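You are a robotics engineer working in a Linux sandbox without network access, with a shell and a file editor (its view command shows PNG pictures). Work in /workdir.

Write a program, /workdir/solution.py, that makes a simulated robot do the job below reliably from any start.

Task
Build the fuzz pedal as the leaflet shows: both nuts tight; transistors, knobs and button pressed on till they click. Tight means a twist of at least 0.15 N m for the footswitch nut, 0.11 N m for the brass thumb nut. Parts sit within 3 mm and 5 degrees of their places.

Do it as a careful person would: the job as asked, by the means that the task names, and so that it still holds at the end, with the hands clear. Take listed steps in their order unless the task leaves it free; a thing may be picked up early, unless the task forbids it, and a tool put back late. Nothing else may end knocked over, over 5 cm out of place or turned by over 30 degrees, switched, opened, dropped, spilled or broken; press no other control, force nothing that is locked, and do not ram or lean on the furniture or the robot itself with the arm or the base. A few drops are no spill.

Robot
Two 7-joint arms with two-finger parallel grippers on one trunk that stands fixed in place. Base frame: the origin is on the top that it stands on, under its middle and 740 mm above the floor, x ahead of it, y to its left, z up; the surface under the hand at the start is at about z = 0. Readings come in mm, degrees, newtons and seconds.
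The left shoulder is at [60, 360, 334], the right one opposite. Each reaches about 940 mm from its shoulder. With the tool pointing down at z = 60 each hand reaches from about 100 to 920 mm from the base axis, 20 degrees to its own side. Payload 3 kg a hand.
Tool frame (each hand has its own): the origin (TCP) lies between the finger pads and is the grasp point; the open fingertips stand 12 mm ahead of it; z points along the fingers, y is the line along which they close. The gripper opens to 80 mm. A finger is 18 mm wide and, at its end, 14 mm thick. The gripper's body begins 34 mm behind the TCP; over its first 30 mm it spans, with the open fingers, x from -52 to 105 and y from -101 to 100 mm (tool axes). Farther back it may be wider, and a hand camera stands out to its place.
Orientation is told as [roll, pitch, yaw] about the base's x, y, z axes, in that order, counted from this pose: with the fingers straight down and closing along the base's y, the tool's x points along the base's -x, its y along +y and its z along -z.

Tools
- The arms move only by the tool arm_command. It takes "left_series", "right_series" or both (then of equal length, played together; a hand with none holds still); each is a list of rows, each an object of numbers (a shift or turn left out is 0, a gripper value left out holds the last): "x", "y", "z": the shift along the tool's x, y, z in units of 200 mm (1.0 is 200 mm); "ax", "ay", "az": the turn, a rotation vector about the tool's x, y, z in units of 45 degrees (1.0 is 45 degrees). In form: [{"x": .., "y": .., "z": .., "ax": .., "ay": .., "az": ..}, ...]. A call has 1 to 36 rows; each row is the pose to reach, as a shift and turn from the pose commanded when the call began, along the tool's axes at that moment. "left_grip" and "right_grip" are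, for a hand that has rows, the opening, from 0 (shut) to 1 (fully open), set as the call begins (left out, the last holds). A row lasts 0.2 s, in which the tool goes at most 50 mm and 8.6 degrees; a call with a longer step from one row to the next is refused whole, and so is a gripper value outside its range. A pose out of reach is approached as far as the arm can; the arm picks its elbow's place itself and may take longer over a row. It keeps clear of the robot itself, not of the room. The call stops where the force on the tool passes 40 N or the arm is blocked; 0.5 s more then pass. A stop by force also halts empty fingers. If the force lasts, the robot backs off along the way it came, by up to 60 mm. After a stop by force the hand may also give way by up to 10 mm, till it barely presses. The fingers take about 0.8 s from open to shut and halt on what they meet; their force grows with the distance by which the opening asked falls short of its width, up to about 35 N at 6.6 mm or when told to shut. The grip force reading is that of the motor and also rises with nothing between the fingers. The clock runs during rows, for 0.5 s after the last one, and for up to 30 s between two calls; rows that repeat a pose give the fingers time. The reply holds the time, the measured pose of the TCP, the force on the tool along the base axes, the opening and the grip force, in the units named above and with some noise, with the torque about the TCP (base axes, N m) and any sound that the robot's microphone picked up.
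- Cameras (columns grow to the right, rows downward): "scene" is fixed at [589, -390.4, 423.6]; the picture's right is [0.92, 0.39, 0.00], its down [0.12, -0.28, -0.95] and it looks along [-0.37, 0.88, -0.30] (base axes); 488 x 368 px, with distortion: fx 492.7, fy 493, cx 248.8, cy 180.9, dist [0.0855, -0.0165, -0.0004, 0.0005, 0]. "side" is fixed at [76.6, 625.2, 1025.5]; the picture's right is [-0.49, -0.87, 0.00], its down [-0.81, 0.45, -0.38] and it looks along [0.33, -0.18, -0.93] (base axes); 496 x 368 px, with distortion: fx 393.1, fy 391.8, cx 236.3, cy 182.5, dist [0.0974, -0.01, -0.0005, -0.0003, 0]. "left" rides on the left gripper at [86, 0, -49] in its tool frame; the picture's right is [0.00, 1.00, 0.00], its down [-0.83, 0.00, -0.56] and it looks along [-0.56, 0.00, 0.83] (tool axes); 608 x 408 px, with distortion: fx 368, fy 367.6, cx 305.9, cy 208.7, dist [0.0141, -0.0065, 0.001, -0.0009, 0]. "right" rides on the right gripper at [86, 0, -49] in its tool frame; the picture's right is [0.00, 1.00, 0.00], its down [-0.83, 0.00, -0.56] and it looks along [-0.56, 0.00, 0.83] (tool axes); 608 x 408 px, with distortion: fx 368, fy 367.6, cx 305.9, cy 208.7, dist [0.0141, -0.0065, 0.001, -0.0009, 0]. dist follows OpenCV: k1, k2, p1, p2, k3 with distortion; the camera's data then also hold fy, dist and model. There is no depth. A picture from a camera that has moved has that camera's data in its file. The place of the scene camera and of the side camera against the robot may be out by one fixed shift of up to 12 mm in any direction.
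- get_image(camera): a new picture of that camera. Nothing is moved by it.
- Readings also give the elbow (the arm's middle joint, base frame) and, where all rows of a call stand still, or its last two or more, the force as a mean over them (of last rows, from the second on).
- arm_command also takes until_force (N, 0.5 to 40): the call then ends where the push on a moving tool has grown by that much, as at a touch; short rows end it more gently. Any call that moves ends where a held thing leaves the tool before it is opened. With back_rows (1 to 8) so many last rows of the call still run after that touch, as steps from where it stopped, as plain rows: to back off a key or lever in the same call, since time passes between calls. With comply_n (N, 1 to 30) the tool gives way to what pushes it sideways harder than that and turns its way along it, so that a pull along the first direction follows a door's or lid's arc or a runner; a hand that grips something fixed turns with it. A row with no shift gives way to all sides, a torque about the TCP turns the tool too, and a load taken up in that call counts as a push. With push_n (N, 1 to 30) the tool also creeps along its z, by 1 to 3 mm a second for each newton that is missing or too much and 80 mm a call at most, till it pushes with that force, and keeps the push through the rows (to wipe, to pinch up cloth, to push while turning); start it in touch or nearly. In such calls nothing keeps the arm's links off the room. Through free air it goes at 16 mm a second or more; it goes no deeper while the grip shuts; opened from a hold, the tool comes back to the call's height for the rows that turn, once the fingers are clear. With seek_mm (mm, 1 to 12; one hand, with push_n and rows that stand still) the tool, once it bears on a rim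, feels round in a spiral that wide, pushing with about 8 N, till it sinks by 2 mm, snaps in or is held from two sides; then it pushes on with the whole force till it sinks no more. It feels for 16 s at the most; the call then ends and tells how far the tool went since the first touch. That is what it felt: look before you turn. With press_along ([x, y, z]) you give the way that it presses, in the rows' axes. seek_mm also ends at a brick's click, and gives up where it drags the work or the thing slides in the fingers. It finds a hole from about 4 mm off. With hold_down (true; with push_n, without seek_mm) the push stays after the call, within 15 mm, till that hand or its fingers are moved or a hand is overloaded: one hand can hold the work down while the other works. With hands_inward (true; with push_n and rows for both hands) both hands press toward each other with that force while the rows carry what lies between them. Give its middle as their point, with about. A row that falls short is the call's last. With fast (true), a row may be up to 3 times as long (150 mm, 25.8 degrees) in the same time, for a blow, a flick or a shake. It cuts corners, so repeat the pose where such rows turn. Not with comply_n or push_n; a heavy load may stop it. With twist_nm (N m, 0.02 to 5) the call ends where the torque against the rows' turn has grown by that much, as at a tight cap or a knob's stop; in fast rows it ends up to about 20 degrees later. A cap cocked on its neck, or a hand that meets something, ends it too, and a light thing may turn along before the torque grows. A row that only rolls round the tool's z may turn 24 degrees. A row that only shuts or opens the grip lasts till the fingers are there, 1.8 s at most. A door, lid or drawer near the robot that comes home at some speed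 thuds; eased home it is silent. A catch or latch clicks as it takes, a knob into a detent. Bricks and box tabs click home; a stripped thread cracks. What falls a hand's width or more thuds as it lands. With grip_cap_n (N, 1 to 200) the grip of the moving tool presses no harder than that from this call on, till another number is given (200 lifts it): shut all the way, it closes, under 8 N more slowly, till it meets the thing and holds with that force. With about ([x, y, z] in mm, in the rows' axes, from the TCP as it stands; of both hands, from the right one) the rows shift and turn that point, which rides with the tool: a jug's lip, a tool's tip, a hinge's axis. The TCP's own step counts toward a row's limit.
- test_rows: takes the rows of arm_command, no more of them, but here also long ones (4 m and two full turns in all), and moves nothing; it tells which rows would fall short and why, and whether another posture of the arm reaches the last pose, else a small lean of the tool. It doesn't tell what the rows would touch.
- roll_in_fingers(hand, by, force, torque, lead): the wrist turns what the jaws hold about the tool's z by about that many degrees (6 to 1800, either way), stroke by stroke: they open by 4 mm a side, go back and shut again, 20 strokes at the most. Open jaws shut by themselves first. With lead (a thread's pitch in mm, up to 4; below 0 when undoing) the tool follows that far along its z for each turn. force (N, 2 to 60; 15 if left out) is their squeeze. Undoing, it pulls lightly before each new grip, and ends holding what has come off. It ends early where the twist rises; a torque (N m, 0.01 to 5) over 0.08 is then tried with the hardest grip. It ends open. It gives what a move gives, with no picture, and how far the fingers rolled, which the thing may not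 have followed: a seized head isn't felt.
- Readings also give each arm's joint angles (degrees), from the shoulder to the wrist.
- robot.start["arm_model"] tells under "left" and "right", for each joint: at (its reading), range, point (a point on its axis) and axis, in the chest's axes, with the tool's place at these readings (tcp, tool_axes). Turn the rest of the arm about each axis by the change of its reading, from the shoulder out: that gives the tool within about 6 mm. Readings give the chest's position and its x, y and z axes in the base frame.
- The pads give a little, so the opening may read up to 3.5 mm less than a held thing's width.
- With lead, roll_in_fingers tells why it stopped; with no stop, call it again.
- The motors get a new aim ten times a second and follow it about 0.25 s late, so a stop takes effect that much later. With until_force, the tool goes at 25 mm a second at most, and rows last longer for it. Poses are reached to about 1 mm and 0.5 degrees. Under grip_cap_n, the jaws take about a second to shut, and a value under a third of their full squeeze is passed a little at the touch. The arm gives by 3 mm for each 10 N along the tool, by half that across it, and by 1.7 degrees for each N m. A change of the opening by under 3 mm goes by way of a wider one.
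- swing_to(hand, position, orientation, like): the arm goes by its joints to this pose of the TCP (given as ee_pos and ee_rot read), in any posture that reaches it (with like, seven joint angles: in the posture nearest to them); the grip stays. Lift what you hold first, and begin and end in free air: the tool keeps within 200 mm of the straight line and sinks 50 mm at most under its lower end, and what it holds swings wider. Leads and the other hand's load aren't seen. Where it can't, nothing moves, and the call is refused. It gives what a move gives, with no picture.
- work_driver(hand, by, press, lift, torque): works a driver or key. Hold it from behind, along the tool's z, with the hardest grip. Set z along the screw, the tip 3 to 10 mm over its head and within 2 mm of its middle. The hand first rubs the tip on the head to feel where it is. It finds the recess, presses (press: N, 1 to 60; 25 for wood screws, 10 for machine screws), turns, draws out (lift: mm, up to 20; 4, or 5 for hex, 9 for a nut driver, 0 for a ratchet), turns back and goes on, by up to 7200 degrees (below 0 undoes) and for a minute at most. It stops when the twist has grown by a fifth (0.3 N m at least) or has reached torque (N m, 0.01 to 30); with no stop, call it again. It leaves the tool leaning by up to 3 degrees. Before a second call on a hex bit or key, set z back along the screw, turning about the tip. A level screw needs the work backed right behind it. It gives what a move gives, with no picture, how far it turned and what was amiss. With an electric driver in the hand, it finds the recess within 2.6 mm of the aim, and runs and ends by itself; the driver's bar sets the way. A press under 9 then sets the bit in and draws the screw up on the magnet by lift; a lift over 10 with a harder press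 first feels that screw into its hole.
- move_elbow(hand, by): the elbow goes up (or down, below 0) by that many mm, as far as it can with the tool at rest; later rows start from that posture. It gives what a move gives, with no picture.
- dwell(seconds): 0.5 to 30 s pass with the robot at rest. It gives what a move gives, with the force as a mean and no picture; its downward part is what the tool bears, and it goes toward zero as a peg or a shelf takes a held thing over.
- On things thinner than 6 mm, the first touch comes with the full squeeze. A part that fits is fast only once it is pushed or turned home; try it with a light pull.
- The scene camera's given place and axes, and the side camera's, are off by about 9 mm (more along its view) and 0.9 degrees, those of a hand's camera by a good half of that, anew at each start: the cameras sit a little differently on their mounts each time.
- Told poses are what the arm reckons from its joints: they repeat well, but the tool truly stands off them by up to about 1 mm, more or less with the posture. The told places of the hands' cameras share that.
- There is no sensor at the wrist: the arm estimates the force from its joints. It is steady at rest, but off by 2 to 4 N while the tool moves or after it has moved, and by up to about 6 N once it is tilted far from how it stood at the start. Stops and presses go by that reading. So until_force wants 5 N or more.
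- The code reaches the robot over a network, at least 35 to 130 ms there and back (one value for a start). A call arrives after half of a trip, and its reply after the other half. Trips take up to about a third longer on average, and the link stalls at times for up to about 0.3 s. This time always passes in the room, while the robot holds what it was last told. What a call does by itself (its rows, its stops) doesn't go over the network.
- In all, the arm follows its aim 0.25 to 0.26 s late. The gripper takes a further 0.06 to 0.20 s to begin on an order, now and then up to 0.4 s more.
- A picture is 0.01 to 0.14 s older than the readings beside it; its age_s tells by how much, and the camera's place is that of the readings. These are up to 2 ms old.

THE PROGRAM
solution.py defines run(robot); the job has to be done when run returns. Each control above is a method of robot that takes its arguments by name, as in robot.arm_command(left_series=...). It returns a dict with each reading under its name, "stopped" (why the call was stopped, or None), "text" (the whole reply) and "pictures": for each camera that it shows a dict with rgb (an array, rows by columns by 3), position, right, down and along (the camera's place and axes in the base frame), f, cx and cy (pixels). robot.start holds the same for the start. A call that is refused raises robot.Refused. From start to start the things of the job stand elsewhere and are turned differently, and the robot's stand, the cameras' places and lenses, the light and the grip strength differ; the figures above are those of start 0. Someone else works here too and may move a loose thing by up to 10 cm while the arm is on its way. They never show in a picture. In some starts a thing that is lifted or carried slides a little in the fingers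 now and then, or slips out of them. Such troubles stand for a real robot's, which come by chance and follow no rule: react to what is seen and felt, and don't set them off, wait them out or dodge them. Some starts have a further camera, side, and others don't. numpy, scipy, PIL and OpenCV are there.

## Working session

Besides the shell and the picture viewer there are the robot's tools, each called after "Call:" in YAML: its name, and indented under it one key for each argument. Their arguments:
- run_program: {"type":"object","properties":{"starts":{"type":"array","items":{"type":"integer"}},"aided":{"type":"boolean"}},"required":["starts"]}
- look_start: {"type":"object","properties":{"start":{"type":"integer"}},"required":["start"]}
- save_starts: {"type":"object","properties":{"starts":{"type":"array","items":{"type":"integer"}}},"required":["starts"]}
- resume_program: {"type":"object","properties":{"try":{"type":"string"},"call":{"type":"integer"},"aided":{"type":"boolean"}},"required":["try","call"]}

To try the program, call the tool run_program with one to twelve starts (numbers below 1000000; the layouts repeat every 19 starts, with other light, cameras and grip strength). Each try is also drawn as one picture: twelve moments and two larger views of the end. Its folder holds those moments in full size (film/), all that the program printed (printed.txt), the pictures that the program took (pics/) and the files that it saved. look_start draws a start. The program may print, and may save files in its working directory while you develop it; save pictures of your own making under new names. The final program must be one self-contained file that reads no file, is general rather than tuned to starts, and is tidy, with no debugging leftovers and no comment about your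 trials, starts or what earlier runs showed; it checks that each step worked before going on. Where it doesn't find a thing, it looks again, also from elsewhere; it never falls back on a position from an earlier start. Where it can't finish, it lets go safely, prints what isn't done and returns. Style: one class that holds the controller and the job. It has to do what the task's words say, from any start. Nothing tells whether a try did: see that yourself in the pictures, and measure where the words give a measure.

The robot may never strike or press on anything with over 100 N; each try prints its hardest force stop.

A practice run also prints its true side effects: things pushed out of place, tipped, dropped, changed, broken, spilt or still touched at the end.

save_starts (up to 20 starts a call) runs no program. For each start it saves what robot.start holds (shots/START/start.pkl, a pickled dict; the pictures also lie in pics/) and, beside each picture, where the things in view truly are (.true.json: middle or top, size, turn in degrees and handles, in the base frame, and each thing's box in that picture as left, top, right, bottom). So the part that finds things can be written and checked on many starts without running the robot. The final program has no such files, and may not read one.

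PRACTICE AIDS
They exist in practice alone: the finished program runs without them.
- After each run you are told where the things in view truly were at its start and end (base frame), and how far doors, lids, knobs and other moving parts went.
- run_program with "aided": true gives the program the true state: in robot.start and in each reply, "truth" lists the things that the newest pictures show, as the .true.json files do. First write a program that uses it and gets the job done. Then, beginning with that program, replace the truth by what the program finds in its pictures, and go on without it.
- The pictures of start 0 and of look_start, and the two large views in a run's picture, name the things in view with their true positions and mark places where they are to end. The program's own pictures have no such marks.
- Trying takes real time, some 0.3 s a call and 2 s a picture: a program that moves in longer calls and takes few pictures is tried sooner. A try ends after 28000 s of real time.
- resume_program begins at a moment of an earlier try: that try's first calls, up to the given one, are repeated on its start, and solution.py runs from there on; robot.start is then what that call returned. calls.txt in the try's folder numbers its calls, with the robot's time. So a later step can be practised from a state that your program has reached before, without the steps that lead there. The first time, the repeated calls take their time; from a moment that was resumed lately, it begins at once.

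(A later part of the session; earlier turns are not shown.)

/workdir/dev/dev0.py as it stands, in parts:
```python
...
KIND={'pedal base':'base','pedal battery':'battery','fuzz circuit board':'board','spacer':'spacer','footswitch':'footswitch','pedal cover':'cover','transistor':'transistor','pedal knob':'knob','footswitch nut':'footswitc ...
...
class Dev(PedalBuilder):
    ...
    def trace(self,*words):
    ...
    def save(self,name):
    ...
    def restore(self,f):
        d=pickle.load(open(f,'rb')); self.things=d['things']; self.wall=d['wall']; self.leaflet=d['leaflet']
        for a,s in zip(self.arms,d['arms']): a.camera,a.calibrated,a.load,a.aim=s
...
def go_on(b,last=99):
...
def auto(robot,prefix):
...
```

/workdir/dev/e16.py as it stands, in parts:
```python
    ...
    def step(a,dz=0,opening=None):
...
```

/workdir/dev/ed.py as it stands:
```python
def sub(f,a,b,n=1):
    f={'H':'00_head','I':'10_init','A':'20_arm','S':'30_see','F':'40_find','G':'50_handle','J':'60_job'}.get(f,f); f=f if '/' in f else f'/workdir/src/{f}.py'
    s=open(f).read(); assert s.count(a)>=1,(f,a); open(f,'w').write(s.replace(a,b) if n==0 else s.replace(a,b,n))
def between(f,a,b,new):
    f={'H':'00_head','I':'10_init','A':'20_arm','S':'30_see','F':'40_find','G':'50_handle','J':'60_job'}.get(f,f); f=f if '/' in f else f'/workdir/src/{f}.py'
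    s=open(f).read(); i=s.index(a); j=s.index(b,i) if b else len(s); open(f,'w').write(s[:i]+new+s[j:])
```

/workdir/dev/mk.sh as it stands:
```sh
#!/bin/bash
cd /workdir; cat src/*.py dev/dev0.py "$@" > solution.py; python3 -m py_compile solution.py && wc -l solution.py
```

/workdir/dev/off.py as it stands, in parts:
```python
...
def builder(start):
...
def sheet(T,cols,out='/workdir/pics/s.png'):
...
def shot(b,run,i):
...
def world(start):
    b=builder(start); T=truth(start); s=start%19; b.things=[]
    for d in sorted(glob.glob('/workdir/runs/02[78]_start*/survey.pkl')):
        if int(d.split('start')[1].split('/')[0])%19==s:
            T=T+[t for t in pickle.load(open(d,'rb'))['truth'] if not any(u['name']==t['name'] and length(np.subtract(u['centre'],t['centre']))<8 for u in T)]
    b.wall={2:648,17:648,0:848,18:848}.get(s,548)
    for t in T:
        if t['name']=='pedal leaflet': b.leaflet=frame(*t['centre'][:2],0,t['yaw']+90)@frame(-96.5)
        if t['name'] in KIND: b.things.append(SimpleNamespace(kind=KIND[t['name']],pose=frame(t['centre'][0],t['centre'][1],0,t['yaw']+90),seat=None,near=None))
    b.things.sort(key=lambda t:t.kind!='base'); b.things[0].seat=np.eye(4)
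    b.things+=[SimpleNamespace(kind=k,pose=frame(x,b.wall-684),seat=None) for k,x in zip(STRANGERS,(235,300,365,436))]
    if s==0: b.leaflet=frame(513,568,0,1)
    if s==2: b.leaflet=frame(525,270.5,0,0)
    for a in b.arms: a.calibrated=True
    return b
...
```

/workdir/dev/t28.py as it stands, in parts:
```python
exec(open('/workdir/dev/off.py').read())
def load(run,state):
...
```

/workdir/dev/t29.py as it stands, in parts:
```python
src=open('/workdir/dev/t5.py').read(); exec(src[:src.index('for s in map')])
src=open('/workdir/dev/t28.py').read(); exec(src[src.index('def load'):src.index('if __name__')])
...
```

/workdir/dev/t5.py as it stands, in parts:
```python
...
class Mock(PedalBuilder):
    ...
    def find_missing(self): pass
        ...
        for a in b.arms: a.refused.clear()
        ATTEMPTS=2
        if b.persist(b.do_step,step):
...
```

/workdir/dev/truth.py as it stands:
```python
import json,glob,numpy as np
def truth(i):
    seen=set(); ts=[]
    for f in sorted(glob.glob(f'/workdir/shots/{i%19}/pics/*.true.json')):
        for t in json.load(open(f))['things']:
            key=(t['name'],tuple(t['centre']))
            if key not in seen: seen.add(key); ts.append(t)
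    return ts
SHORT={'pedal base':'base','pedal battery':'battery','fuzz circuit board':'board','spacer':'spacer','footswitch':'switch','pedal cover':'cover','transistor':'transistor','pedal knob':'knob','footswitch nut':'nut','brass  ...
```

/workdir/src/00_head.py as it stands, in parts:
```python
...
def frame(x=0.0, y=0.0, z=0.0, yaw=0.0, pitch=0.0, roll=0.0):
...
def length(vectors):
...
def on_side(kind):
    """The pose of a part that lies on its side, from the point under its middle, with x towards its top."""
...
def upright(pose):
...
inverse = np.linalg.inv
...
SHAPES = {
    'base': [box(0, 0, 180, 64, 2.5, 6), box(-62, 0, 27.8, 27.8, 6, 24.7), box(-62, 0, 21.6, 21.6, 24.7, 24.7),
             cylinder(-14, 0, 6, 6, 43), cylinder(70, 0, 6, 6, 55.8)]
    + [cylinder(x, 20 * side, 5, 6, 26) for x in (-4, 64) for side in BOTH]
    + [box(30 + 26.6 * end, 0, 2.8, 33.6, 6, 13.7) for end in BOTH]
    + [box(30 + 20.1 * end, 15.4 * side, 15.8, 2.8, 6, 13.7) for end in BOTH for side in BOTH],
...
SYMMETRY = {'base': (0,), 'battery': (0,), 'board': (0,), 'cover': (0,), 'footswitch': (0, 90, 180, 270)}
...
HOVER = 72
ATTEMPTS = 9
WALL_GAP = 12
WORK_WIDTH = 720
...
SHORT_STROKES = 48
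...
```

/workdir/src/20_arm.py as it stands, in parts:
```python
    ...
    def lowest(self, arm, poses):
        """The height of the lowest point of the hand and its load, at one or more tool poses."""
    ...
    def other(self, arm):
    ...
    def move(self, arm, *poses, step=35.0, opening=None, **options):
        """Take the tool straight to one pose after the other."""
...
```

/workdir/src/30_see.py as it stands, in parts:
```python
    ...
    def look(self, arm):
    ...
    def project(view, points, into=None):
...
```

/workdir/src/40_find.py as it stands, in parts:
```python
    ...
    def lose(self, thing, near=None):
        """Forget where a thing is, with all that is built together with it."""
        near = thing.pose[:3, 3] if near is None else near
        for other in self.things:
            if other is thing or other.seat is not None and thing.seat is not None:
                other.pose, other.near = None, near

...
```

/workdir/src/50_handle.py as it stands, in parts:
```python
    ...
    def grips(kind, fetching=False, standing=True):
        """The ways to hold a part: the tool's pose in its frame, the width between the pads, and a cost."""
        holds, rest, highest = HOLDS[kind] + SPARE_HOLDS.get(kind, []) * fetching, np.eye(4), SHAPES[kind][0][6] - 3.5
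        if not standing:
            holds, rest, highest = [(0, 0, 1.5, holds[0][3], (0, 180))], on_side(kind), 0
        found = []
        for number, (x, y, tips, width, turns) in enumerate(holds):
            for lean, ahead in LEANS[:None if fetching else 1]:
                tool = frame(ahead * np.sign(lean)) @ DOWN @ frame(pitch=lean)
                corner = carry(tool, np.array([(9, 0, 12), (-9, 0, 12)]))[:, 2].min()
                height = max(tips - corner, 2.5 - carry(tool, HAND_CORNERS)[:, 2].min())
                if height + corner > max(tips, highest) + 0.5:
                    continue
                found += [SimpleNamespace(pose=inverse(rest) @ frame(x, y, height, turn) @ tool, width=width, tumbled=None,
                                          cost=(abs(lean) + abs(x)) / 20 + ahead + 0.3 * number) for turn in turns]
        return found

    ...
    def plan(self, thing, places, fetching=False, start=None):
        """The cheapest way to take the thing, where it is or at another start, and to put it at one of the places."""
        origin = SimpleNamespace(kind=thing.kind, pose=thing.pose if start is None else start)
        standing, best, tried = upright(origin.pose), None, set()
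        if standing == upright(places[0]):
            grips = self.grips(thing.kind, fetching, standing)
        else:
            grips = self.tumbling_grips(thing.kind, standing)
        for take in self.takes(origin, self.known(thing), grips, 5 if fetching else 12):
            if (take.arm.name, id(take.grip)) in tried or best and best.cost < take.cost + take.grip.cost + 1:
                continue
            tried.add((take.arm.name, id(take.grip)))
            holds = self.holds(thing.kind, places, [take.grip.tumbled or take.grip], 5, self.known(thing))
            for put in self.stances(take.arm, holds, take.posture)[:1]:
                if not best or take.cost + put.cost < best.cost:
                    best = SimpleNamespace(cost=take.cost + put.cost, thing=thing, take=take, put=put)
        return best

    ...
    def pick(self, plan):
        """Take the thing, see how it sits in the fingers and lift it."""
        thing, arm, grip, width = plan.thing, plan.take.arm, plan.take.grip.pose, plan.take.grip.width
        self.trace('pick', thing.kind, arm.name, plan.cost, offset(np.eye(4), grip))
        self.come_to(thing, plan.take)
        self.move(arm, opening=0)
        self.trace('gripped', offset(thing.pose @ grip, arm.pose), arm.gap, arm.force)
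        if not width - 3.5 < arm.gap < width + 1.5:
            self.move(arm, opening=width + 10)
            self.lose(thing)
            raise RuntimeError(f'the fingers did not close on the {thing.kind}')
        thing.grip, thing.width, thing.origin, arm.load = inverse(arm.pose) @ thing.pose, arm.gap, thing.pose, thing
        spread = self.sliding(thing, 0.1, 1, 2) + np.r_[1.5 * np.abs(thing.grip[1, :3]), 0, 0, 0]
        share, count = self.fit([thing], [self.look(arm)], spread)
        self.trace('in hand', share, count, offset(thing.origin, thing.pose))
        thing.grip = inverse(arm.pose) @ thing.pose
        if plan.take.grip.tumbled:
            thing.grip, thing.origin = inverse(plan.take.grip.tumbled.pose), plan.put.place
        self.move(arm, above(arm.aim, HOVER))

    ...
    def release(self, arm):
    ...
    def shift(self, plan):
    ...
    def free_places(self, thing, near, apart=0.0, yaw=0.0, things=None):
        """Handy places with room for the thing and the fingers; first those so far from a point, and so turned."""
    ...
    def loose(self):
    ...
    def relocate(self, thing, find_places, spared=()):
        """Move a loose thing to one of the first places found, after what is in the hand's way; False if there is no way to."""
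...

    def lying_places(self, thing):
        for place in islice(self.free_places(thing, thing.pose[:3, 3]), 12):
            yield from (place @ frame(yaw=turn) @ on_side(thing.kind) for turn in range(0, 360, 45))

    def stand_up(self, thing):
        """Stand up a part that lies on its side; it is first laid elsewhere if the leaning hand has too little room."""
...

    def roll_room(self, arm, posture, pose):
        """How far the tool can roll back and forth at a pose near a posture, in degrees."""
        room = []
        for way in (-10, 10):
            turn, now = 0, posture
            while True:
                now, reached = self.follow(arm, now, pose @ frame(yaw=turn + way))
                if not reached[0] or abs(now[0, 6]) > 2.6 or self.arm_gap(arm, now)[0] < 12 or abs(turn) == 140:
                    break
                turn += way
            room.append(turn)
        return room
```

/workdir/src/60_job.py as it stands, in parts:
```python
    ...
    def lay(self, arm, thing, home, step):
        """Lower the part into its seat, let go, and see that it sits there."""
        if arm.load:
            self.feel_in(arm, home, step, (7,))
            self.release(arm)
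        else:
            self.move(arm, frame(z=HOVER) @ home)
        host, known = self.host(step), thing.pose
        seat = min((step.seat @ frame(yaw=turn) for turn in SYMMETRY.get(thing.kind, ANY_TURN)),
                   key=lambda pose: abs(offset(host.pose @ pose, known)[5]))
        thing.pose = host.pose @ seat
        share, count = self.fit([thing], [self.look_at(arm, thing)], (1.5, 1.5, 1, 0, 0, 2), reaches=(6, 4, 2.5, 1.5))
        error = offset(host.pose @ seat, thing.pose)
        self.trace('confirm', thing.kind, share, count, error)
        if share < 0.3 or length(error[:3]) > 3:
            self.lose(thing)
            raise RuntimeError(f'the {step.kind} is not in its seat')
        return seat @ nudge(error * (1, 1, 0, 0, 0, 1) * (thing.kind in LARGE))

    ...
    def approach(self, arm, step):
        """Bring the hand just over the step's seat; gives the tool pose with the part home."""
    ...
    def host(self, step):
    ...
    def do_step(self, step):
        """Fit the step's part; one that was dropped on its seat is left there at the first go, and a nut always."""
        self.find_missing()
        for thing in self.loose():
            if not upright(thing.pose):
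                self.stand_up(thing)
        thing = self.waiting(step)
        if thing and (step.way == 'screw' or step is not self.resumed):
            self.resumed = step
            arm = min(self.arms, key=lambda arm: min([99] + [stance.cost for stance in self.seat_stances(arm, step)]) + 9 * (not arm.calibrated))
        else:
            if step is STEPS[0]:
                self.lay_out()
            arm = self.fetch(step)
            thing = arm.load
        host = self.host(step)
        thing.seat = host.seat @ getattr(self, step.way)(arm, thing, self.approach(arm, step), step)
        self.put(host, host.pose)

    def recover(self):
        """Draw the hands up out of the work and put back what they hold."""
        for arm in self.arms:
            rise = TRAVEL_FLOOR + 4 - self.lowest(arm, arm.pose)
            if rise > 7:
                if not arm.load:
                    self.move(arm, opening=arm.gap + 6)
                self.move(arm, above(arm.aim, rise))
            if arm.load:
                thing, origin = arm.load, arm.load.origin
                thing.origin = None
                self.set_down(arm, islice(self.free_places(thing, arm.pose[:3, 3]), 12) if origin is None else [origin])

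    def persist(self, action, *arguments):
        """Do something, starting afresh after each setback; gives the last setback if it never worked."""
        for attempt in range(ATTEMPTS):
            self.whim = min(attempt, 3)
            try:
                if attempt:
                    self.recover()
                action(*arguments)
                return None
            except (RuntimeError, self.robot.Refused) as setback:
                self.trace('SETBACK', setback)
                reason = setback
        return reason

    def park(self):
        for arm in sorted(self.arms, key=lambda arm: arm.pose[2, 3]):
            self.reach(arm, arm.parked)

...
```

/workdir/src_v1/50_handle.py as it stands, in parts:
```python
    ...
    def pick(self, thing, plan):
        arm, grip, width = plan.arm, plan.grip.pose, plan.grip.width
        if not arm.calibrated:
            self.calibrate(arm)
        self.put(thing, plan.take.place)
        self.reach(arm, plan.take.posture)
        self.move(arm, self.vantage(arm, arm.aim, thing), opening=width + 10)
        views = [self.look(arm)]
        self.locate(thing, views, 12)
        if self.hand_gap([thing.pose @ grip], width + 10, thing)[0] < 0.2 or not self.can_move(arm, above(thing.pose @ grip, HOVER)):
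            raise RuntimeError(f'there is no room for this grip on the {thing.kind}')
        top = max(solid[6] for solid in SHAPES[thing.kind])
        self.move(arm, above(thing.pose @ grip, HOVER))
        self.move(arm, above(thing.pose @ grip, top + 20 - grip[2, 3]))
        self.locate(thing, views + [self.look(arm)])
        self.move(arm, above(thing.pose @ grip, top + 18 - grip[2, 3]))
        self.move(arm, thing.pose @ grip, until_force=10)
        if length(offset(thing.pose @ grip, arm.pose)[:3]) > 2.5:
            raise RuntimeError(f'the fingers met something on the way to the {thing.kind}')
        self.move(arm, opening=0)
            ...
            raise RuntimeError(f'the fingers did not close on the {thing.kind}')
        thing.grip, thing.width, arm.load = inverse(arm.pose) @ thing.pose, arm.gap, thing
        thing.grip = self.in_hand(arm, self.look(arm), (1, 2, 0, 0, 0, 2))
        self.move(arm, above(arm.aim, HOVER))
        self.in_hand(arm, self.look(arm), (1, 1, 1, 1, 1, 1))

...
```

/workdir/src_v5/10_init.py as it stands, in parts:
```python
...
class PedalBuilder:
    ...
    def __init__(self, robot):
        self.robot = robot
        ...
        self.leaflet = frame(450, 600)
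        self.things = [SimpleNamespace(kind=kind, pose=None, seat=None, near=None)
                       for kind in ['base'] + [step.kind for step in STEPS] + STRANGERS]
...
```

```bash
cd /workdir && python3 - <<'EOF'
exec(open('dev/ed.py').read())
sub('G','if standing == upright(places[0]):','if standing == any(map(upright, places)):')
sub('G','grips, 5 if fetching else 12):','grips, 5 if fetching else 12) if places else ():')
sub('G','''        thing.grip, thing.width, thing.origin, arm.load = inverse(arm.pose) @ thing.pose, arm.gap, thing.pose, thing
''','''        thing.grip, thing.width, arm.load = inverse(arm.pose) @ thing.pose, arm.gap, thing
        thing.origin, thing.returns = thing.pose, 0
''')
between('J','            if arm.load:\n                thing, origin','    def persist','''            if arm.load:
                self.put_back(arm)

''')
sub('J','    def recover(self):','''    def put_back(self, arm):
        """Put the load where it came from; failing that at a free place, and in the end straight down."""
        thing = arm.load
        thing.returns += 1
        if thing.returns == 1:
            self.set_down(arm, [thing.origin])
        elif thing.returns < 4:
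            places = self.free_places(thing, arm.pose[:3, 3]) if upright(thing.origin) else self.lying_places(thing)
            self.set_down(arm, islice(places, 12))
        else:
            self.move(arm, frame(z=-self.lowest(arm, arm.pose) - 3) @ arm.aim, step=2.5, until_force=7)
            self.release(arm)
            self.lose(thing)

    def recover(self):''')
EOF
cat > dev/e31.py <<'EOF'
def run(robot):
    b=auto(robot,'056')
    sd=b.set_down
    def set_down(arm,places):
        k=arm.load.kind; sd(arm,places); b.look(arm); b.trace('   after set_down',[(t['centre'],t['tilt']) for t in b.truth if KIND.get(t['name'])==k])
    b.set_down=set_down
    go_on(b,3)
EOF
bash dev/mk.sh dev/e31.py
```

```text
2045 solution.py
```

Call:
resume_program:
  try: "056_start146"
  call: 159
  aided: true

```text
start 146: the program ran to its end; ended at 528 s after 191 calls; force stops 0; side effects: none; picture: runs/058_start146/film.png
truly, at the start (base frame, mm): pedal base middle [311.0, 176.0, 29.0], turned -92.0 degrees; pedal battery middle [168.0, 268.0, 9.0], turned 6.0 degrees; fuzz circuit board middle [337.0, 41.0, 18.0], turned 32.0 degrees; spacer middle [315.0, -88.0, 9.0], turned -52.0 degrees; spacer middle [483.0, 30.0, 9.0], turned 69.0 degrees; footswitch middle [334.0, -45.0, 25.0], turned -41.0 degrees; pedal cover middle [298.0, 329.0, 22.0], turned -89.0 degrees; transistor middle [211.0, 69.0, 8.0], turned -4.0 degrees; pedal knob middle [444.0, 394.0, 8.0], turned -91.0 degrees; transistor middle [235.0, 102.0, 8.0], turned 126.0 degrees; pedal knob middle [440.0, 92.0, 8.0], turned -47.0 degrees; footswitch nut middle [272.0, 257.0, 5.0], turned -106.0 degrees; brass thumb nut middle [372.0, 263.0, 6.0], turned -78.0 degrees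; footswitch button middle [328.0, 401.0, 6.0], turned 86.0 degrees; pedal leaflet middle [620.0, 170.0, 133.0], turned -90.0 degrees; switch tip middle [436.0, -135.0, 9.0], turned -90.0 degrees
truly, at the end (base frame, mm): pedal base middle [308.0, 177.0, 29.0], turned -93.0 degrees; pedal battery middle [338.0, 175.0, 15.0], turned -93.0 degrees; fuzz circuit board middle [335.0, 176.0, 44.0], turned -93.0 degrees; spacer middle [315.0, -88.0, 9.0], turned -52.0 degrees; spacer middle [483.0, 30.0, 9.0], turned 69.0 degrees; footswitch middle [334.0, -45.0, 25.0], turned -41.0 degrees; pedal cover middle [298.0, 329.0, 22.0], turned -89.0 degrees; transistor middle [318.0, 190.0, 36.0], turned 57.0 degrees; pedal knob middle [444.0, 394.0, 8.0], turned -91.0 degrees; transistor middle [317.0, 163.0, 36.0], turned 162.0 degrees; pedal knob middle [440.0, 92.0, 8.0], turned -47.0 degrees; footswitch nut middle [272.0, 257.0, 5.0], turned -106.0 degrees; brass thumb nut middle [372.0, 263.0, 6.0], turned -78.0 degrees; footswitch button middle [328.0, 401.0, 6.0], turned 86.0 degrees; pedal leaflet middle [620.0, 170.0, 133.0], turned -90.0 degrees; control knob middle [301.0, -135.0, 8.0], turned -90.0 degrees
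056_start146 state_159.pkl 1.1
setbacks 5
```

```bash
cd /workdir && grep -vE "swing ended" runs/058_start146/trace.txt | tr -s ' ' | cut -c1-180 | head -100
```

```text
[0s #0 p-1] ==== STEP transistor
[0s #0 p-1] pick transistor right 2.21 [-8.75 0. 7.15 0. 90. 0. ]
[264s #2 p0] locate transistor 0.72 59 [ 0. -0.23 -0.28 0.3 -0. 0. ]
[266s #4 p1] locate transistor 0.62 118 [-0.07 0.01 -0. 0.24 -0. 0. ]
[270s #6 p1] gripped [-0.01 -0.2 0.07 -0. 0.1 0.19] 8.70 [ 1.3 -0.2 1. ]
[270s #7 p1] true in hand [ 0.1 -1. -1.2] tilt 91 yaw -3
[270s #7 p2] in hand 0.52 21 [-0.48 -0.25 0. 0.05 -0. -0. ]
[281s #15 p3] after set_down [([321.0, 189.0, 36.0], 0), ([291.0, 85.0, 5.0], 90)]
[281s #15 p3] pick transistor left 3.19 [-11.3 0. 11.1 0. 135. 0. ]
[292s #20 p4] locate transistor 0.90 59 [0.02 0.14 1.28 0.06 0. 0. ]
[294s #22 p5] locate transistor 0.73 107 [ 0.13 -0.29 -0.26 0.51 0. -0. ]
[296s #24 p5] gripped [ 0.41 -0.15 0.4 0.05 0.1 -0.05] 8.70 [ 2. -0.8 2.5]
[296s #25 p5] true in hand [1.1 1.2 0.5] tilt 90 yaw 180
[296s #25 p6] in hand 0.47 21 [-0.14 -0.24 0.01 -0.07 0. -0. ]
[312s #34 p7] after set_down [([321.0, 189.0, 36.0], 0), ([246.0, 56.0, 8.0], 0)]
[312s #34 p7] pick transistor right 4.21 [ 0. 0. 18.5 0. 180. 0. ]
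[322s #39 p8] locate transistor 0.90 59 [-0.51 -1.21 0.02 -0. 0. 0. ]
[323s #41 p9] locate transistor 0.86 118 [ 0.01 0.09 0.1 -0. 0. 0. ]
[326s #43 p9] gripped [ 0.51 -0.28 0.02 -0.1 -0. 0.1 ] 9.10 [0. 1. 1.8]
[326s #44 p9] true in hand [-0.5 -0.9 -0.7] tilt 0 yaw 48
[326s #44 p10] in hand 0.54 22 [ 0. -0.21 0.21 -0. -0. -0. ]
[329s #46 p10] > swing_to {'hand': 'right', 'position': [357.38545369027963, 120.83867359474488, 117.9572259357347], 'orientation': [0.10000012158010921, -3.02818448444958e-08, 43.
[329s #46 p10] SETBACK the transistor slipped out of the fingers
[338s #54 p14] survey 4 ['r', 'r', 'r', 'r'] [ 0 0 5 30 55]
[338s #54 p14] found transistor 0.79 [267.97 42.3 4.75] -99.94 False
[338s #54 p14] pick transistor right 1.87 [-8.75 0. 7.15 0. 90. 0. ]
[346s #56 p15] locate transistor 0.84 59 [-0. -0.14 0.39 0.07 -0. -0. ]
[347s #58 p16] locate transistor 0.71 118 [-0.18 0.01 0.08 0.28 -0. 0. ]
[350s #60 p16] gripped [-0.09 0.15 -0.02 -0.1 -0.1 0.28] 8.70 [0.2 0.4 1.4]
[350s #61 p16] true in hand [ 0.3 0.5 -1.1] tilt 90 yaw 180
[350s #61 p17] in hand 0.76 21 [-0.52 0.27 0. -0.1 -0. -0. ]
[363s #69 p18] after set_down [([321.0, 189.0, 36.0], 0), ([279.0, 41.0, 5.0], 90)]
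[363s #69 p18] pick transistor right 2.32 [-11.3 0. 11.1 0. 135. 0. ]
[367s #72 p19] locate transistor 0.85 59 [-0.01 -3.31 0.49 0.25 0. 0. ]
[369s #74 p20] locate transistor 0.78 107 [ 0.12 -0.09 -0.61 0.45 -0. 0. ]
[371s #76 p20] gripped [-0.37 -0.17 0.11 -0. -0. 0. ] 8.70 [-0.2 2. 2. ]
[371s #77 p20] true in hand [ 0.2 -0.5 -0.3] tilt 90 yaw 1
[371s #77 p21] in hand 0.96 21 [ 0.07 -0.1 0. -0.02 -0. 0. ]
[385s #85 p22] after set_down [([321.0, 189.0, 36.0], 0), ([246.0, -2.0, 8.0], 180)]
[385s #85 p22] pick transistor right 3.45 [ 0. 0. 18.5 0. 180. 0. ]
[389s #88 p23] locate transistor 0.74 59 [-1.15 -1.47 -0. 0. 0. 0. ]
[391s #90 p24] locate transistor 0.69 118 [-0.07 -0.09 -0.06 0. -0. 0. ]
[393s #92 p24] gripped [-0.01 0.13 0.04 0. -0.2 0.1 ] 8.70 [0.1 1.8 1.6]
[393s #93 p24] true in hand [ 0.3 -0.1 -0.9] tilt 180 yaw -111
[393s #93 p25] in hand 0.74 21 [-0. 0.08 -0.03 -0. -0. 0. ]
[399s #96 p25] true in hand [-0.2 -0. -0.7] tilt 180 yaw -111
[399s #96 p26] locate board 0.81 609 [-0.47 0.08 -0.3 0. 0. 0.01]
[399s #96 p26] grip transistor 0.68 0.68 0.45 [ 0.42 -0.02 -0.14 0. -0.35 -0. ]
[401s #98 p26] true in hand [-20.1 18.9 8.9] tilt 0 yaw 105
[401s #98 p26] true in hand [ 0.5 -0.2 -0.2] tilt 180 yaw -111
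[401s #98 p27] locate board 0.75 844 [ 0.01 -0.11 -0.2 -0. 0. 0.12]
[401s #98 p27] grip transistor 0.65 0.56 0.45 [ 0.42 -0.01 -0.13 0. -0.34 -0. ]
[402s #99 p27] over [ 0.45 -0.01 -7.76 -0.1 0.1 0.05]
[403s #100 p27] down 7 [-0.11 0.01 -4.36 0. 0.1 0.05] [ 0.8 -0.3 1.3]
[405s #101 p27] down 13 [-1. 0.25 -0.05 0. -0. 0.05] [ 0.7 -0.5 3.9]
[406s #102 p27] down 13 [-1.07 0.33 0.85 -0.1 -0.2 0.15] [ 0.8 -1.8 12.5]
[414s #107 p27] down 9 [ 0.4 0.07 -0.96 0. -0. 0.05] [1.4 0.3 1.1]
[415s #108 p27] down 17 [-0.09 0.01 -0.46 -0.1 -0.1 0.05] [-0.6 -2.6 15.4]
[416s #109 p27] down 26 [-1.28 0.4 -0.05 -0.2 -0.3 0.05] [ -2.8 -10.3 37.6]
[418s #110 p27] SETBACK the transistor did not click
[419s #112 p28] locate board 0.87 595 [-0.45 0.69 -0.08 0. 0. -0.74]
[420s #114 p29] locate board 0.77 883 [-0.01 -0.01 0.01 0. 0. -0.04]
[421s #115 p29] over [ 0.06 0.16 -7.24 -0. -0.1 -0.14]
[426s #118 p29] down 9 [-0.42 0.53 -0.74 -0. -0.1 -0.14] [ 1.1 -1. 1.9]
[427s #119 p29] down 17 [-0.91 0.63 -0.24 -0.1 -0.3 -0.14] [-0.9 -3.8 15.1]
[428s #120 p29] down 26 [-1.82 0.88 0.06 -0.2 -0.5 -0.14] [ -3. -10.2 34.8]
[429s #121 p29] SETBACK the transistor did not click
[429s #121 p29] pick transistor right 7.87 [ 0. 0. 18.5 0. 180. 0. ]
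[431s #123 p30] locate transistor 0.76 38 [-0.56 0.91 0.02 0. -0. -0. ]
[431s #123 p30] SETBACK there is no room for this grip on the transistor
[431s #123 p30] pick transistor right 7.92 [ 0. 0. 20.85 -0. -160. -0. ]
[436s #125 p31] locate transistor 0.95 38 [-0.13 0.31 0.01 -0. -0. 0. ]
[437s #127 p32] locate transistor 0.80 76 [ 0.01 -0.13 0.07 -0. -0. -0. ]
[440s #129 p32] gripped [ 0.1 0.27 0.21 -0.21 0.04 -0.07] 8.70 [0.4 0.6 1.7]
[440s #130 p32] true in hand [-11.5 -24.2 -6.4] tilt 0 yaw -1
[440s #130 p32] true in hand [ 1.1 -0.8 -1.8] tilt 180 yaw 146
[440s #130 p33] in hand 0.90 14 [ 0.01 0.37 0.48 -0. 0. 0. ]
[445s #133 p33] SETBACK the transistor slipped out of the fingers
[451s #139 p35] survey 2 ['r', 'r'] [ 0 3 87]
[451s #139 p35] found transistor 0.76 [259.97 89.39 4.75] -95.26 False
[451s #139 p35] pick transistor right 4.42 [-8.75 0. 7.15 0. 90. 0. ]
[455s #141 p36] locate transistor 0.75 59 [-0.01 -1.05 -0.33 -0.41 0. -0. ]
[457s #143 p37] locate transistor 0.67 118 [-0.07 0.04 -0.04 0.47 -0. 0. ]
[459s #145 p37] gripped [-0.56 -0.04 0.09 0.1 0. 0.07] 8.70 [0.5 1.3 1.9]
[459s #146 p37] true in hand [-0.9 -0.3 -0.2] tilt 91 yaw 43
[459s #146 p38] in hand 0.64 18 [-0.26 -0.33 0. -0.04 -0. -0. ]
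[473s #154 p39] after set_down [([318.0, 189.0, 36.0], 0), ([261.0, 86.0, 5.0], 90)]
[473s #154 p39] pick transistor left 4.58 [ -11.43 -0. 10.94 -158.93 0. -84.5 ]
[486s #159 p40] locate transistor 0.83 59 [-0. -1.05 1.73 -1.1 -0. -0. ]
[487s #161 p41] locate transistor 0.80 117 [ 0.37 0.04 0.25 -0.59 0. -0. ]
[490s #163 p41] gripped [-0.42 -0.2 0.18 0.05 -0.1 0.08] 8.70 [ 0.1 -1.2 1.7]
[490s #164 p41] true in hand [-2. -1.9 0.6] tilt 90 yaw -2
[490s #164 p42] in hand 0.47 29 [-0.4 0.26 -0.01 -0.1 -0. -0. ]
[504s #172 p43] after set_down [([318.0, 189.0, 36.0], 0), ([261.0, 85.0, 8.0], 0)]
[504s #172 p43] pick transistor right 5.57 [ 0. 0. 18.5 0. 180. 0. ]
[513s #177 p44] locate transistor 0.87 59 [-0.65 1.7 0. 0. -0. 0. ]
[515s #179 p45] locate transistor 0.78 118 [ 0.04 -0.22 0.2 0. -0. -0. ]
[517s #181 p45] gripped [-0.32 -0.27 0.41 0.1 0. 0.1 ] 8.70 [0.1 0.3 1. ]
[517s #182 p45] true in hand [ 0.1 -0.3 -0.6] tilt 0 yaw 119
[517s #182 p46] in hand 0.67 20 [ 0. -0.07 0.19 0. 0. -0. ]
```

```bash
cd /workdir && python3 - <<'EOF'
exec(open('/workdir/dev/off.py').read())
T=[]
for run,ids in (('058_start146',(24,25,27,32,9,10,45,46,1,16,5,20,21,41,42,37)),):
    b=builder(int(run[-3:]))
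    for i in ids:
        v=shot(b,run,i); t=sorted([t for t in v.truth if t['name']=='transistor'],key=lambda t:length(t['centre']-v.tool[:3,3]))[0]
        p=b.project(v,np.array([t['centre']],float))[0]; d=length((v.tool@v.arm.camera)[:3,3]-t['centre']); s=int(368*24/d)
        im=cv2.resize(cv2.getRectSubPix(np.ascontiguousarray(v.raw[...,::-1]),(s,s),(float(p[0]),float(p[1]))),(300,300),interpolation=cv2.INTER_CUBIC).astype(float)
        im=(im*200/np.percentile(im[90:210,100:200,2],90)).clip(0,255).astype(np.uint8); cv2.putText(im,f"{i} {t['tilt']}",(3,14),0,0.5,(0,255,255)); T.append(im)
sheet(T,4)
EOF
```

```text
(no output)
```

View /workdir/pics/s.png

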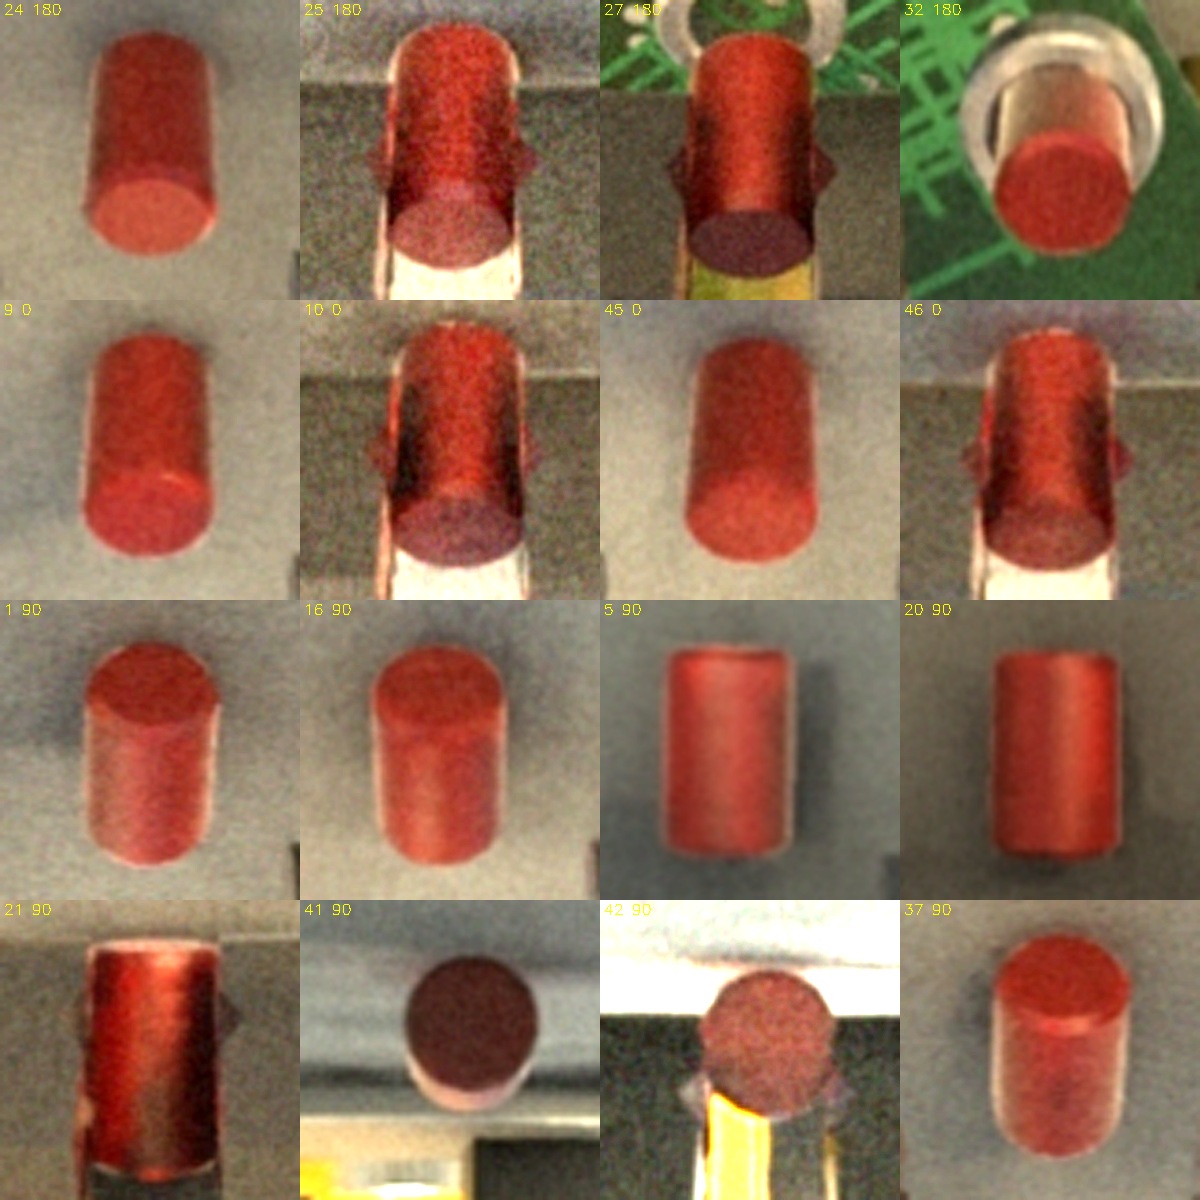

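```bash
cd /workdir && python3 - <<'EOF'
exec(open('dev/ed.py').read())
between('G','    def lying_places','    def roll_room','''    def resting_places(self, thing, near, standing):
        """Some free places near a point, for a part that stands or for one that lies on its side."""
        places = list(islice(self.free_places(thing, near), 12))
        return places if standing else [place @ frame(yaw=turn) @ on_side(thing.kind) for place in places for turn in range(0, 360, 45)]

    def tumble(self, thing):
        """Stand up a lying part or lay down a standing one; it is first moved if the leaning hand has too little room."""
        standing = upright(thing.pose)

        def way(start):
            plan = self.plan(thing, self.resting_places(thing, start[:3, 3], not standing)[:24 if standing else 4], start=start)
            return plan if plan and plan.cost < 9 + 4 * self.whim else None

        if not way(thing.pose):
            self.relocate(thing, lambda: filter(way, self.resting_places(thing, thing.pose[:3, 3], standing)))
        plan = way(thing.pose)
        if not plan:
            raise RuntimeError(f'there is no room to turn the {thing.kind} over')
        self.shift(plan)

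    def set_right(self, thing):
        """Stand a dropped part up, or on its other end if it would not fit on this one."""
        if thing.near is not None and thing.misfits > 1 and upright(thing.pose):
            self.tumble(thing)
            thing.pose, thing.misfits = thing.pose @ frame(z=SHAPES[thing.kind][0][6], roll=180), 0
        if not upright(thing.pose):
            self.tumble(thing)

''')
sub('J','''            if not upright(thing.pose):
                self.stand_up(thing)
''','''            self.set_right(thing)
''')
sub('J','''            places = self.free_places(thing, arm.pose[:3, 3]) if upright(thing.origin) else self.lying_places(thing)
            self.set_down(arm, islice(places, 12))
''','''            self.set_down(arm, self.resting_places(thing, arm.pose[:3, 3], upright(thing.origin)))
''')
sub('J','''        host = self.host(step)
        thing.seat = host.seat @ getattr(self, step.way)(arm, thing, self.approach(arm, step), step)
''','''        host, home = self.host(step), self.approach(arm, step)
        thing.misfits += step.way == 'press'
        thing.seat = host.seat @ getattr(self, step.way)(arm, thing, home, step)
''')
sub('I','pose=None, seat=None, near=None)','pose=None, seat=None, near=None, misfits=0)')
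sub('F','other.pose, other.near = None, near','other.pose, other.near, other.misfits = None, near, 0')
between('J','    def persist','    def park','''    def persist(self, action, *arguments):
        """Do something, starting afresh after each setback; gives the last setback if it never worked."""
        setbacks = []
        while len(setbacks) < ATTEMPTS and setbacks[-REPEATS:] != setbacks[-1:] * REPEATS or not setbacks:
            self.whim = min(len(setbacks), 3)
            try:
                if setbacks:
                    self.recover()
                action(*arguments)
                return None
            except (RuntimeError, self.robot.Refused) as setback:
                self.trace('SETBACK', setback)
                setbacks.append(str(setback))
        return setbacks[-1]

''')
sub('H','ATTEMPTS = 9\n','ATTEMPTS = 30\nREPEATS = 7\n')
sub('/workdir/dev/dev0.py',"self.things=d['things']; self.wall","self.things=d['things']; [vars(t).setdefault('misfits',0) for t in self.things]; self.wall")
sub('/workdir/dev/off.py',"seat=None,near=None))","seat=None,near=None,misfits=0))")
sub('/workdir/dev/t5.py',"ATTEMPTS=2","ATTEMPTS=2;REPEATS=2")
EOF
cat > dev/e32.py <<'EOF'
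def run(robot):
    b=auto(robot,'056')
    sd=b.set_down
    def set_down(arm,places):
        k=arm.load.kind; sd(arm,places); b.look(arm); b.trace('   after set_down',[(t['centre'],t['tilt']) for t in b.truth if KIND.get(t['name'])==k])
    b.set_down=set_down
    global SHORT_STROKES,ATTEMPTS
    for k in ('thumb nut','footswitch nut','knob','button'):
        t=[t for t in b.loose() if t.kind==k][0]; t.near=t.pose[:3,3]; t.misfits=2
        b.trace('==== FLIP',k); ATTEMPTS=3
        b.persist(lambda:(b.find_missing(),b.set_right(t)))
    b.save(b.calls); b.find_missing(); SHORT_STROKES=24; ATTEMPTS=2
    go_on(b,9)
EOF
bash dev/mk.sh dev/e32.py; ls runs/056_start136/state*; grep -c SETBACK runs/056_start13[4-8]/trace.txt runs/056_start14[01]/trace.txt; grep "STEP thumb" runs/056_start136/trace.txt
```

```text
2063 solution.py
runs/056_start136/state_120.pkl
runs/056_start136/state_138.pkl
runs/056_start136/state_154.pkl
runs/056_start136/state_170.pkl
runs/056_start136/state_190.pkl
runs/056_start136/state_208.pkl
runs/056_start136/state_226.pkl
runs/056_start136/state_260.pkl
runs/056_start136/state_511.pkl
runs/056_start136/state_763.pkl
runs/056_start136/state_796.pkl
runs/056_start136/state_827.pkl
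runs/056_start136/state_844.pkl
runs/056_start134/trace.txt:2
runs/056_start135/trace.txt:2
runs/056_start136/trace.txt:0
runs/056_start137/trace.txt:1
runs/056_start138/trace.txt:0
runs/056_start140/trace.txt:1
runs/056_start141/trace.txt:0
[382s #260 p83] ==== STEP thumb nut
```

Call:
resume_program:
  try: "056_start136"
  call: 260
  aided: true

```text
start 136: the program ran to its end; ended at 638 s after 176 calls; force stops 0; side effects: none; picture: runs/059_start136/film.png
truly, at the start (base frame, mm): pedal base middle [286.0, 208.0, 29.0], turned 92.0 degrees; pedal battery middle [435.0, 274.0, 9.0], turned 29.0 degrees; fuzz circuit board middle [233.0, -33.0, 18.0], turned -178.0 degrees; spacer middle [384.0, 61.0, 9.0], turned -169.0 degrees; spacer middle [409.0, 177.0, 9.0], turned 39.0 degrees; footswitch middle [482.0, -78.0, 25.0], turned -169.0 degrees; pedal cover middle [378.0, 412.0, 22.0], turned -155.0 degrees; transistor middle [299.0, 20.0, 8.0], turned -33.0 degrees; pedal knob middle [248.0, 457.0, 8.0], turned 6.0 degrees; transistor middle [473.0, 194.0, 8.0], turned -154.0 degrees; pedal knob middle [97.0, 189.0, 8.0], turned 20.0 degrees; footswitch nut middle [409.0, 129.0, 5.0], turned -113.0 degrees; brass thumb nut middle [438.0, 219.0, 6.0], turned 35.0 degrees; footswitch button middle [195.0, 306.0, 6.0], turned -13.0 degrees; pedal leaflet middle [601.0, 221.0, 133.0], turned -88.0 degrees; switch tip middle [436.0, -135.0, 9.0], turned -90.0 degrees
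truly, at the end (base frame, mm): pedal base middle [286.0, 208.0, 29.0], turned 92.0 degrees; pedal battery middle [255.0, 208.0, 15.0], turned 92.0 degrees; fuzz circuit board middle [258.0, 208.0, 44.0], turned 92.0 degrees; spacer middle [300.0, 209.0, 37.0], turned 149.0 degrees; spacer middle [216.0, 206.0, 37.0], turned 86.0 degrees; footswitch middle [348.0, 211.0, 43.0], turned -178.0 degrees; pedal cover middle [286.0, 209.0, 28.0], turned 92.0 degrees; transistor middle [276.0, 195.0, 36.0], turned -16.0 degrees; pedal knob middle [248.0, 457.0, 8.0], turned 6.0 degrees; transistor middle [275.0, 222.0, 36.0], turned -92.0 degrees; pedal knob middle [243.0, 119.0, 9.0], turned -135.0 degrees; footswitch nut middle [335.0, 118.0, 5.0], turned -56.0 degrees; brass thumb nut middle [349.0, 401.0, 6.0], turned -146.0 degrees; footswitch button middle [290.0, 12.0, 6.0], turned -15.0 degrees; control knob middle [366.0, -135.0, 8.0], turned -90.0 degrees; control knob middle [236.0, -135.0, 8.0], turned -90.0 degrees
056_start136 state_260.pkl 1.0
FAILED there is no room to turn the knob over
setbacks 5
```

```bash
cd /workdir && grep -vE "swing ended|true in hand|gripped" runs/059_start136/trace.txt | tr -s ' ' | cut -c1-150 | head -120
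```

```text
[0s #0 p-1] ==== FLIP thumb nut
[0s #0 p-1] pick thumb nut right 1.73 [ 0. 0. 14.5 0. 180. 0. ]
[386s #2 p0] locate thumb nut 0.81 93 [-0.09 -1.2 -0.02 0. -0. 0. ]
[388s #4 p1] locate thumb nut 0.82 187 [-0.03 -0.05 0.07 0. -0. -0. ]
[390s #7 p2] in hand 0.64 57 [-0. -0.08 -0.16 -0. -0. 0. ]
[400s #15 p3] after set_down [([380.0, 297.0, 6.0], 0)]
[400s #15 p3] pick thumb nut left 5.88 [ -6.81 0. 16.18 0. 146. 0. ]
[409s #19 p4] locate thumb nut 0.64 94 [ 0.94 -0.77 0.14 0. -0. 0. ]
[411s #21 p5] locate thumb nut 0.60 188 [-0.43 0.02 0.46 0. 0. -0. ]
[413s #24 p6] in hand 0.41 42 [ 0. 0.27 0.22 -0. 0. -0. ]
[427s #33 p7] after set_down [([381.0, 357.0, 8.0], 90)]
[427s #33 p7] pick thumb nut right 2.69 [-5.7 0. 5. 0. 90. 0. ]
[438s #38 p8] locate thumb nut 0.96 77 [-0.09 -1.63 -0.98 -0.18 0. -0. ]
[439s #40 p9] locate thumb nut 0.80 154 [ 0.17 0.26 -0.18 0.33 0. -0. ]
[442s #43 p10] in hand 0.90 26 [-0.02 -0.48 -0. -0.06 0. -0. ]
[455s #51 p11] after set_down [([385.0, 352.0, 8.0], 90)]
[455s #51 p11] pick thumb nut right 3.81 [ -8.25 0. 11.73 0. 135. 0. ]
[459s #54 p12] locate thumb nut 0.92 95 [ 0. 7.41 -0.52 -3.08 -0. 0. ]
[461s #56 p13] locate thumb nut 0.79 153 [-0.13 0.25 0.11 1.47 -0. 0. ]
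[464s #59 p14] in hand 0.67 41 [-0.3 0.19 0.01 0.42 0. -0. ]
[481s #68 p15] after set_down [([349.0, 401.0, 6.0], 180)]
[481s #68 p15] ==== FLIP footswitch nut
[481s #68 p15] pick footswitch nut left 3.11 [ 2.95 0. 16.05 -0. -135. -0. ]
[489s #72 p16] locate footswitch nut 0.91 136 [-1.51 0.2 0.03 -0. 0. 0. ]
[490s #74 p17] locate footswitch nut 0.73 253 [ 0.21 0.05 0.24 -0. 0. 0. ]
[493s #77 p18] in hand 0.53 105 [0.02 0.44 0.43 0. 0. 0. ]
[508s #86 p19] after set_down [([334.0, 117.0, 12.0], 90)]
[508s #86 p19] pick footswitch nut left 3.77 [-4.09 0. 4.2 0. 72. 0. ]
[512s #89 p20] locate footswitch nut 0.70 104 [-0.09 -0.06 1.84 -1.9 0. -0. ]
[514s #91 p21] locate footswitch nut 0.56 207 [-0.33 0.04 -0.24 -0.66 0. -0. ]
[517s #94 p22] in hand 0.57 54 [-0.31 0.18 -0. 0.03 -0. 0. ]
[527s #102 p23] after set_down [([365.0, 67.0, 12.0], 90)]
[527s #102 p23] pick footswitch nut right 5.39 [ -4.45 0. 12.48 0. 135. 0. ]
[538s #107 p24] locate footswitch nut 0.77 137 [ 0. 5.84 -0.96 0.55 -0. -0. ]
[539s #109 p25] locate footswitch nut 0.58 274 [-0.18 0.02 0.18 1.22 0. 0. ]
[542s #112 p26] in hand 0.63 68 [ 1.05 -0.06 -0.05 -0.32 -0. -0. ]
[557s #121 p27] after set_down [([335.0, 118.0, 5.0], 180)]
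[557s #121 p27] ==== FLIP knob
[557s #121 p27] pick knob right 5.81 [ -7. 0. 16.18 0. 146. 0. ]
[561s #124 p28] locate knob 0.81 121 [-0.08 -0.06 0.02 0. 0. -0.01]
[563s #126 p29] locate knob 0.73 242 [-0.32 0.02 0.18 -0. -0. -0.01]
[566s #129 p30] in hand 0.58 51 [-0. 0.22 -0.01 0. 0. -0. ]
[580s #137 p31] after set_down [([248.0, 457.0, 8.0], 0), ([243.0, 119.0, 9.0], 90)]
[580s #137 p31] pick knob right 7.64 [ -8.48 0. 7. -76.07 0. -163.14]
[584s #140 p32] locate knob 0.62 121 [ 0. -0.45 1.77 -4.2 0. -0. ]
[584s #140 p32] SETBACK there is no room for this grip on the knob
[584s #140 p32] SETBACK there is no room to turn the knob over
[584s #140 p32] SETBACK there is no room to turn the knob over
[584s #140 p32] ==== FLIP button
[584s #140 p32] pick button right 1.54 [ 3.71 0. 16.05 -0. -135. -0. ]
[591s #144 p33] locate button 0.82 102 [-0.02 0.06 0.02 -0. -0. 0. ]
[593s #146 p34] locate button 0.82 183 [-0.26 -0.22 -0.14 0. 0. -0.01]
[595s #149 p35] in hand 0.43 54 [-0.02 0.5 -0.2 -0. -0. -0. ]
[610s #158 p36] after set_down [([321.0, -34.0, 11.0], 90)]
[610s #158 p36] pick button left 3.92 [ -5.05 0. 12.35 0. 135. 0. ]
[620s #163 p37] locate button 0.90 103 [ 0.01 1.69 -0.06 -0.08 -0. 0. ]
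[621s #165 p38] locate button 0.56 206 [-0.03 0.11 0.04 0.14 -0. 0. ]
[625s #168 p39] in hand 0.29 59 [-0.15 -0.25 0.01 0.57 0. 0. ]
[638s #176 p40] after set_down [([290.0, 12.0, 6.0], 180)]
[638s #176 p40] saved 176
[638s #176 p40] ==== STEP thumb nut
[638s #176 p40] SETBACK there is no room to turn the knob over
[638s #176 p40] SETBACK there is no room to turn the knob over
```

```bash
cd /workdir && tail -2 runs/059_start136/calls.txt | cut -c1-200; python3 - <<'EOF'
exec(open('dev/ed.py').read())
sub('G','''            holds, rest, highest = [(0, 0, 1.5, holds[0][3], (0, 180))], on_side(kind), 0
''','''            rest = on_side(kind)
            sides = [(holds[0][3], (0, 180)), (-2 * rest[0, 3], (90, 270))][:1 if kind in SYMMETRY else 2]
            highest = rest[2, 3] - 3
            holds = [(0, 0, tips, width, turns) for tips in (1.5, highest) for width, turns in sides]
''')
EOF
cat > dev/e33.py <<'EOF'
def run(robot):
    b=auto(robot,'059')
    global SHORT_STROKES,ATTEMPTS
    SHORT_STROKES=24; ATTEMPTS=3
    go_on(b,9)
EOF
bash dev/mk.sh dev/e33.py
```

```text
435 638.1 s arm_command
436 638.2 s get_image
2058 solution.py
```

Call:
resume_program:
  try: "059_start136"
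  call: 436
  aided: true

```text
start 136: the program crashed; ended at 636 s after 0 calls; force stops 0; side effects: none; picture: runs/060_start136/film.png
truly, at the start (base frame, mm): pedal base middle [286.0, 208.0, 29.0], turned 92.0 degrees; pedal battery middle [435.0, 274.0, 9.0], turned 29.0 degrees; fuzz circuit board middle [233.0, -33.0, 18.0], turned -178.0 degrees; spacer middle [384.0, 61.0, 9.0], turned -169.0 degrees; spacer middle [409.0, 177.0, 9.0], turned 39.0 degrees; footswitch middle [482.0, -78.0, 25.0], turned -169.0 degrees; pedal cover middle [378.0, 412.0, 22.0], turned -155.0 degrees; transistor middle [299.0, 20.0, 8.0], turned -33.0 degrees; pedal knob middle [248.0, 457.0, 8.0], turned 6.0 degrees; transistor middle [473.0, 194.0, 8.0], turned -154.0 degrees; pedal knob middle [97.0, 189.0, 8.0], turned 20.0 degrees; footswitch nut middle [409.0, 129.0, 5.0], turned -113.0 degrees; brass thumb nut middle [438.0, 219.0, 6.0], turned 35.0 degrees; footswitch button middle [195.0, 306.0, 6.0], turned -13.0 degrees; pedal leaflet middle [601.0, 221.0, 133.0], turned -88.0 degrees; switch tip middle [436.0, -135.0, 9.0], turned -90.0 degrees
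truly, at the end (base frame, mm): 
059_start136 state_176.pkl 2.8
Traceback (most recent call last):
  File "solution.py", line 2055, in run
    b=auto(robot,'059')
  File "solution.py", line 2053, in auto
    return resumed(robot,run,state=st[6:-4])
  File "solution.py", line 2024, in resumed
    d=f'/workdir/runs/{run}/'; st=pickle.load(open(d+'start.pkl','rb')); now=robot.start
                                              ~~~~^^^^^^^^^^^^^^^^^^^^
FileNotFoundError: [Errno 2] No such file or directory: '/workdir/runs/059_start136/start.pkl'
```

```bash
cd /workdir && python3 - <<'EOF'
exec(open('dev/ed.py').read())
sub('/workdir/dev/dev0.py',"""st=pickle.load(open(d+'start.pkl','rb'))""","""import glob; st=pickle.load(open(glob.glob('/workdir/runs/*_'+run.split('_')[1]+'/start.pkl')[0],'rb'))""")
EOF
bash dev/mk.sh dev/e33.py
```

```text
2058 solution.py
```

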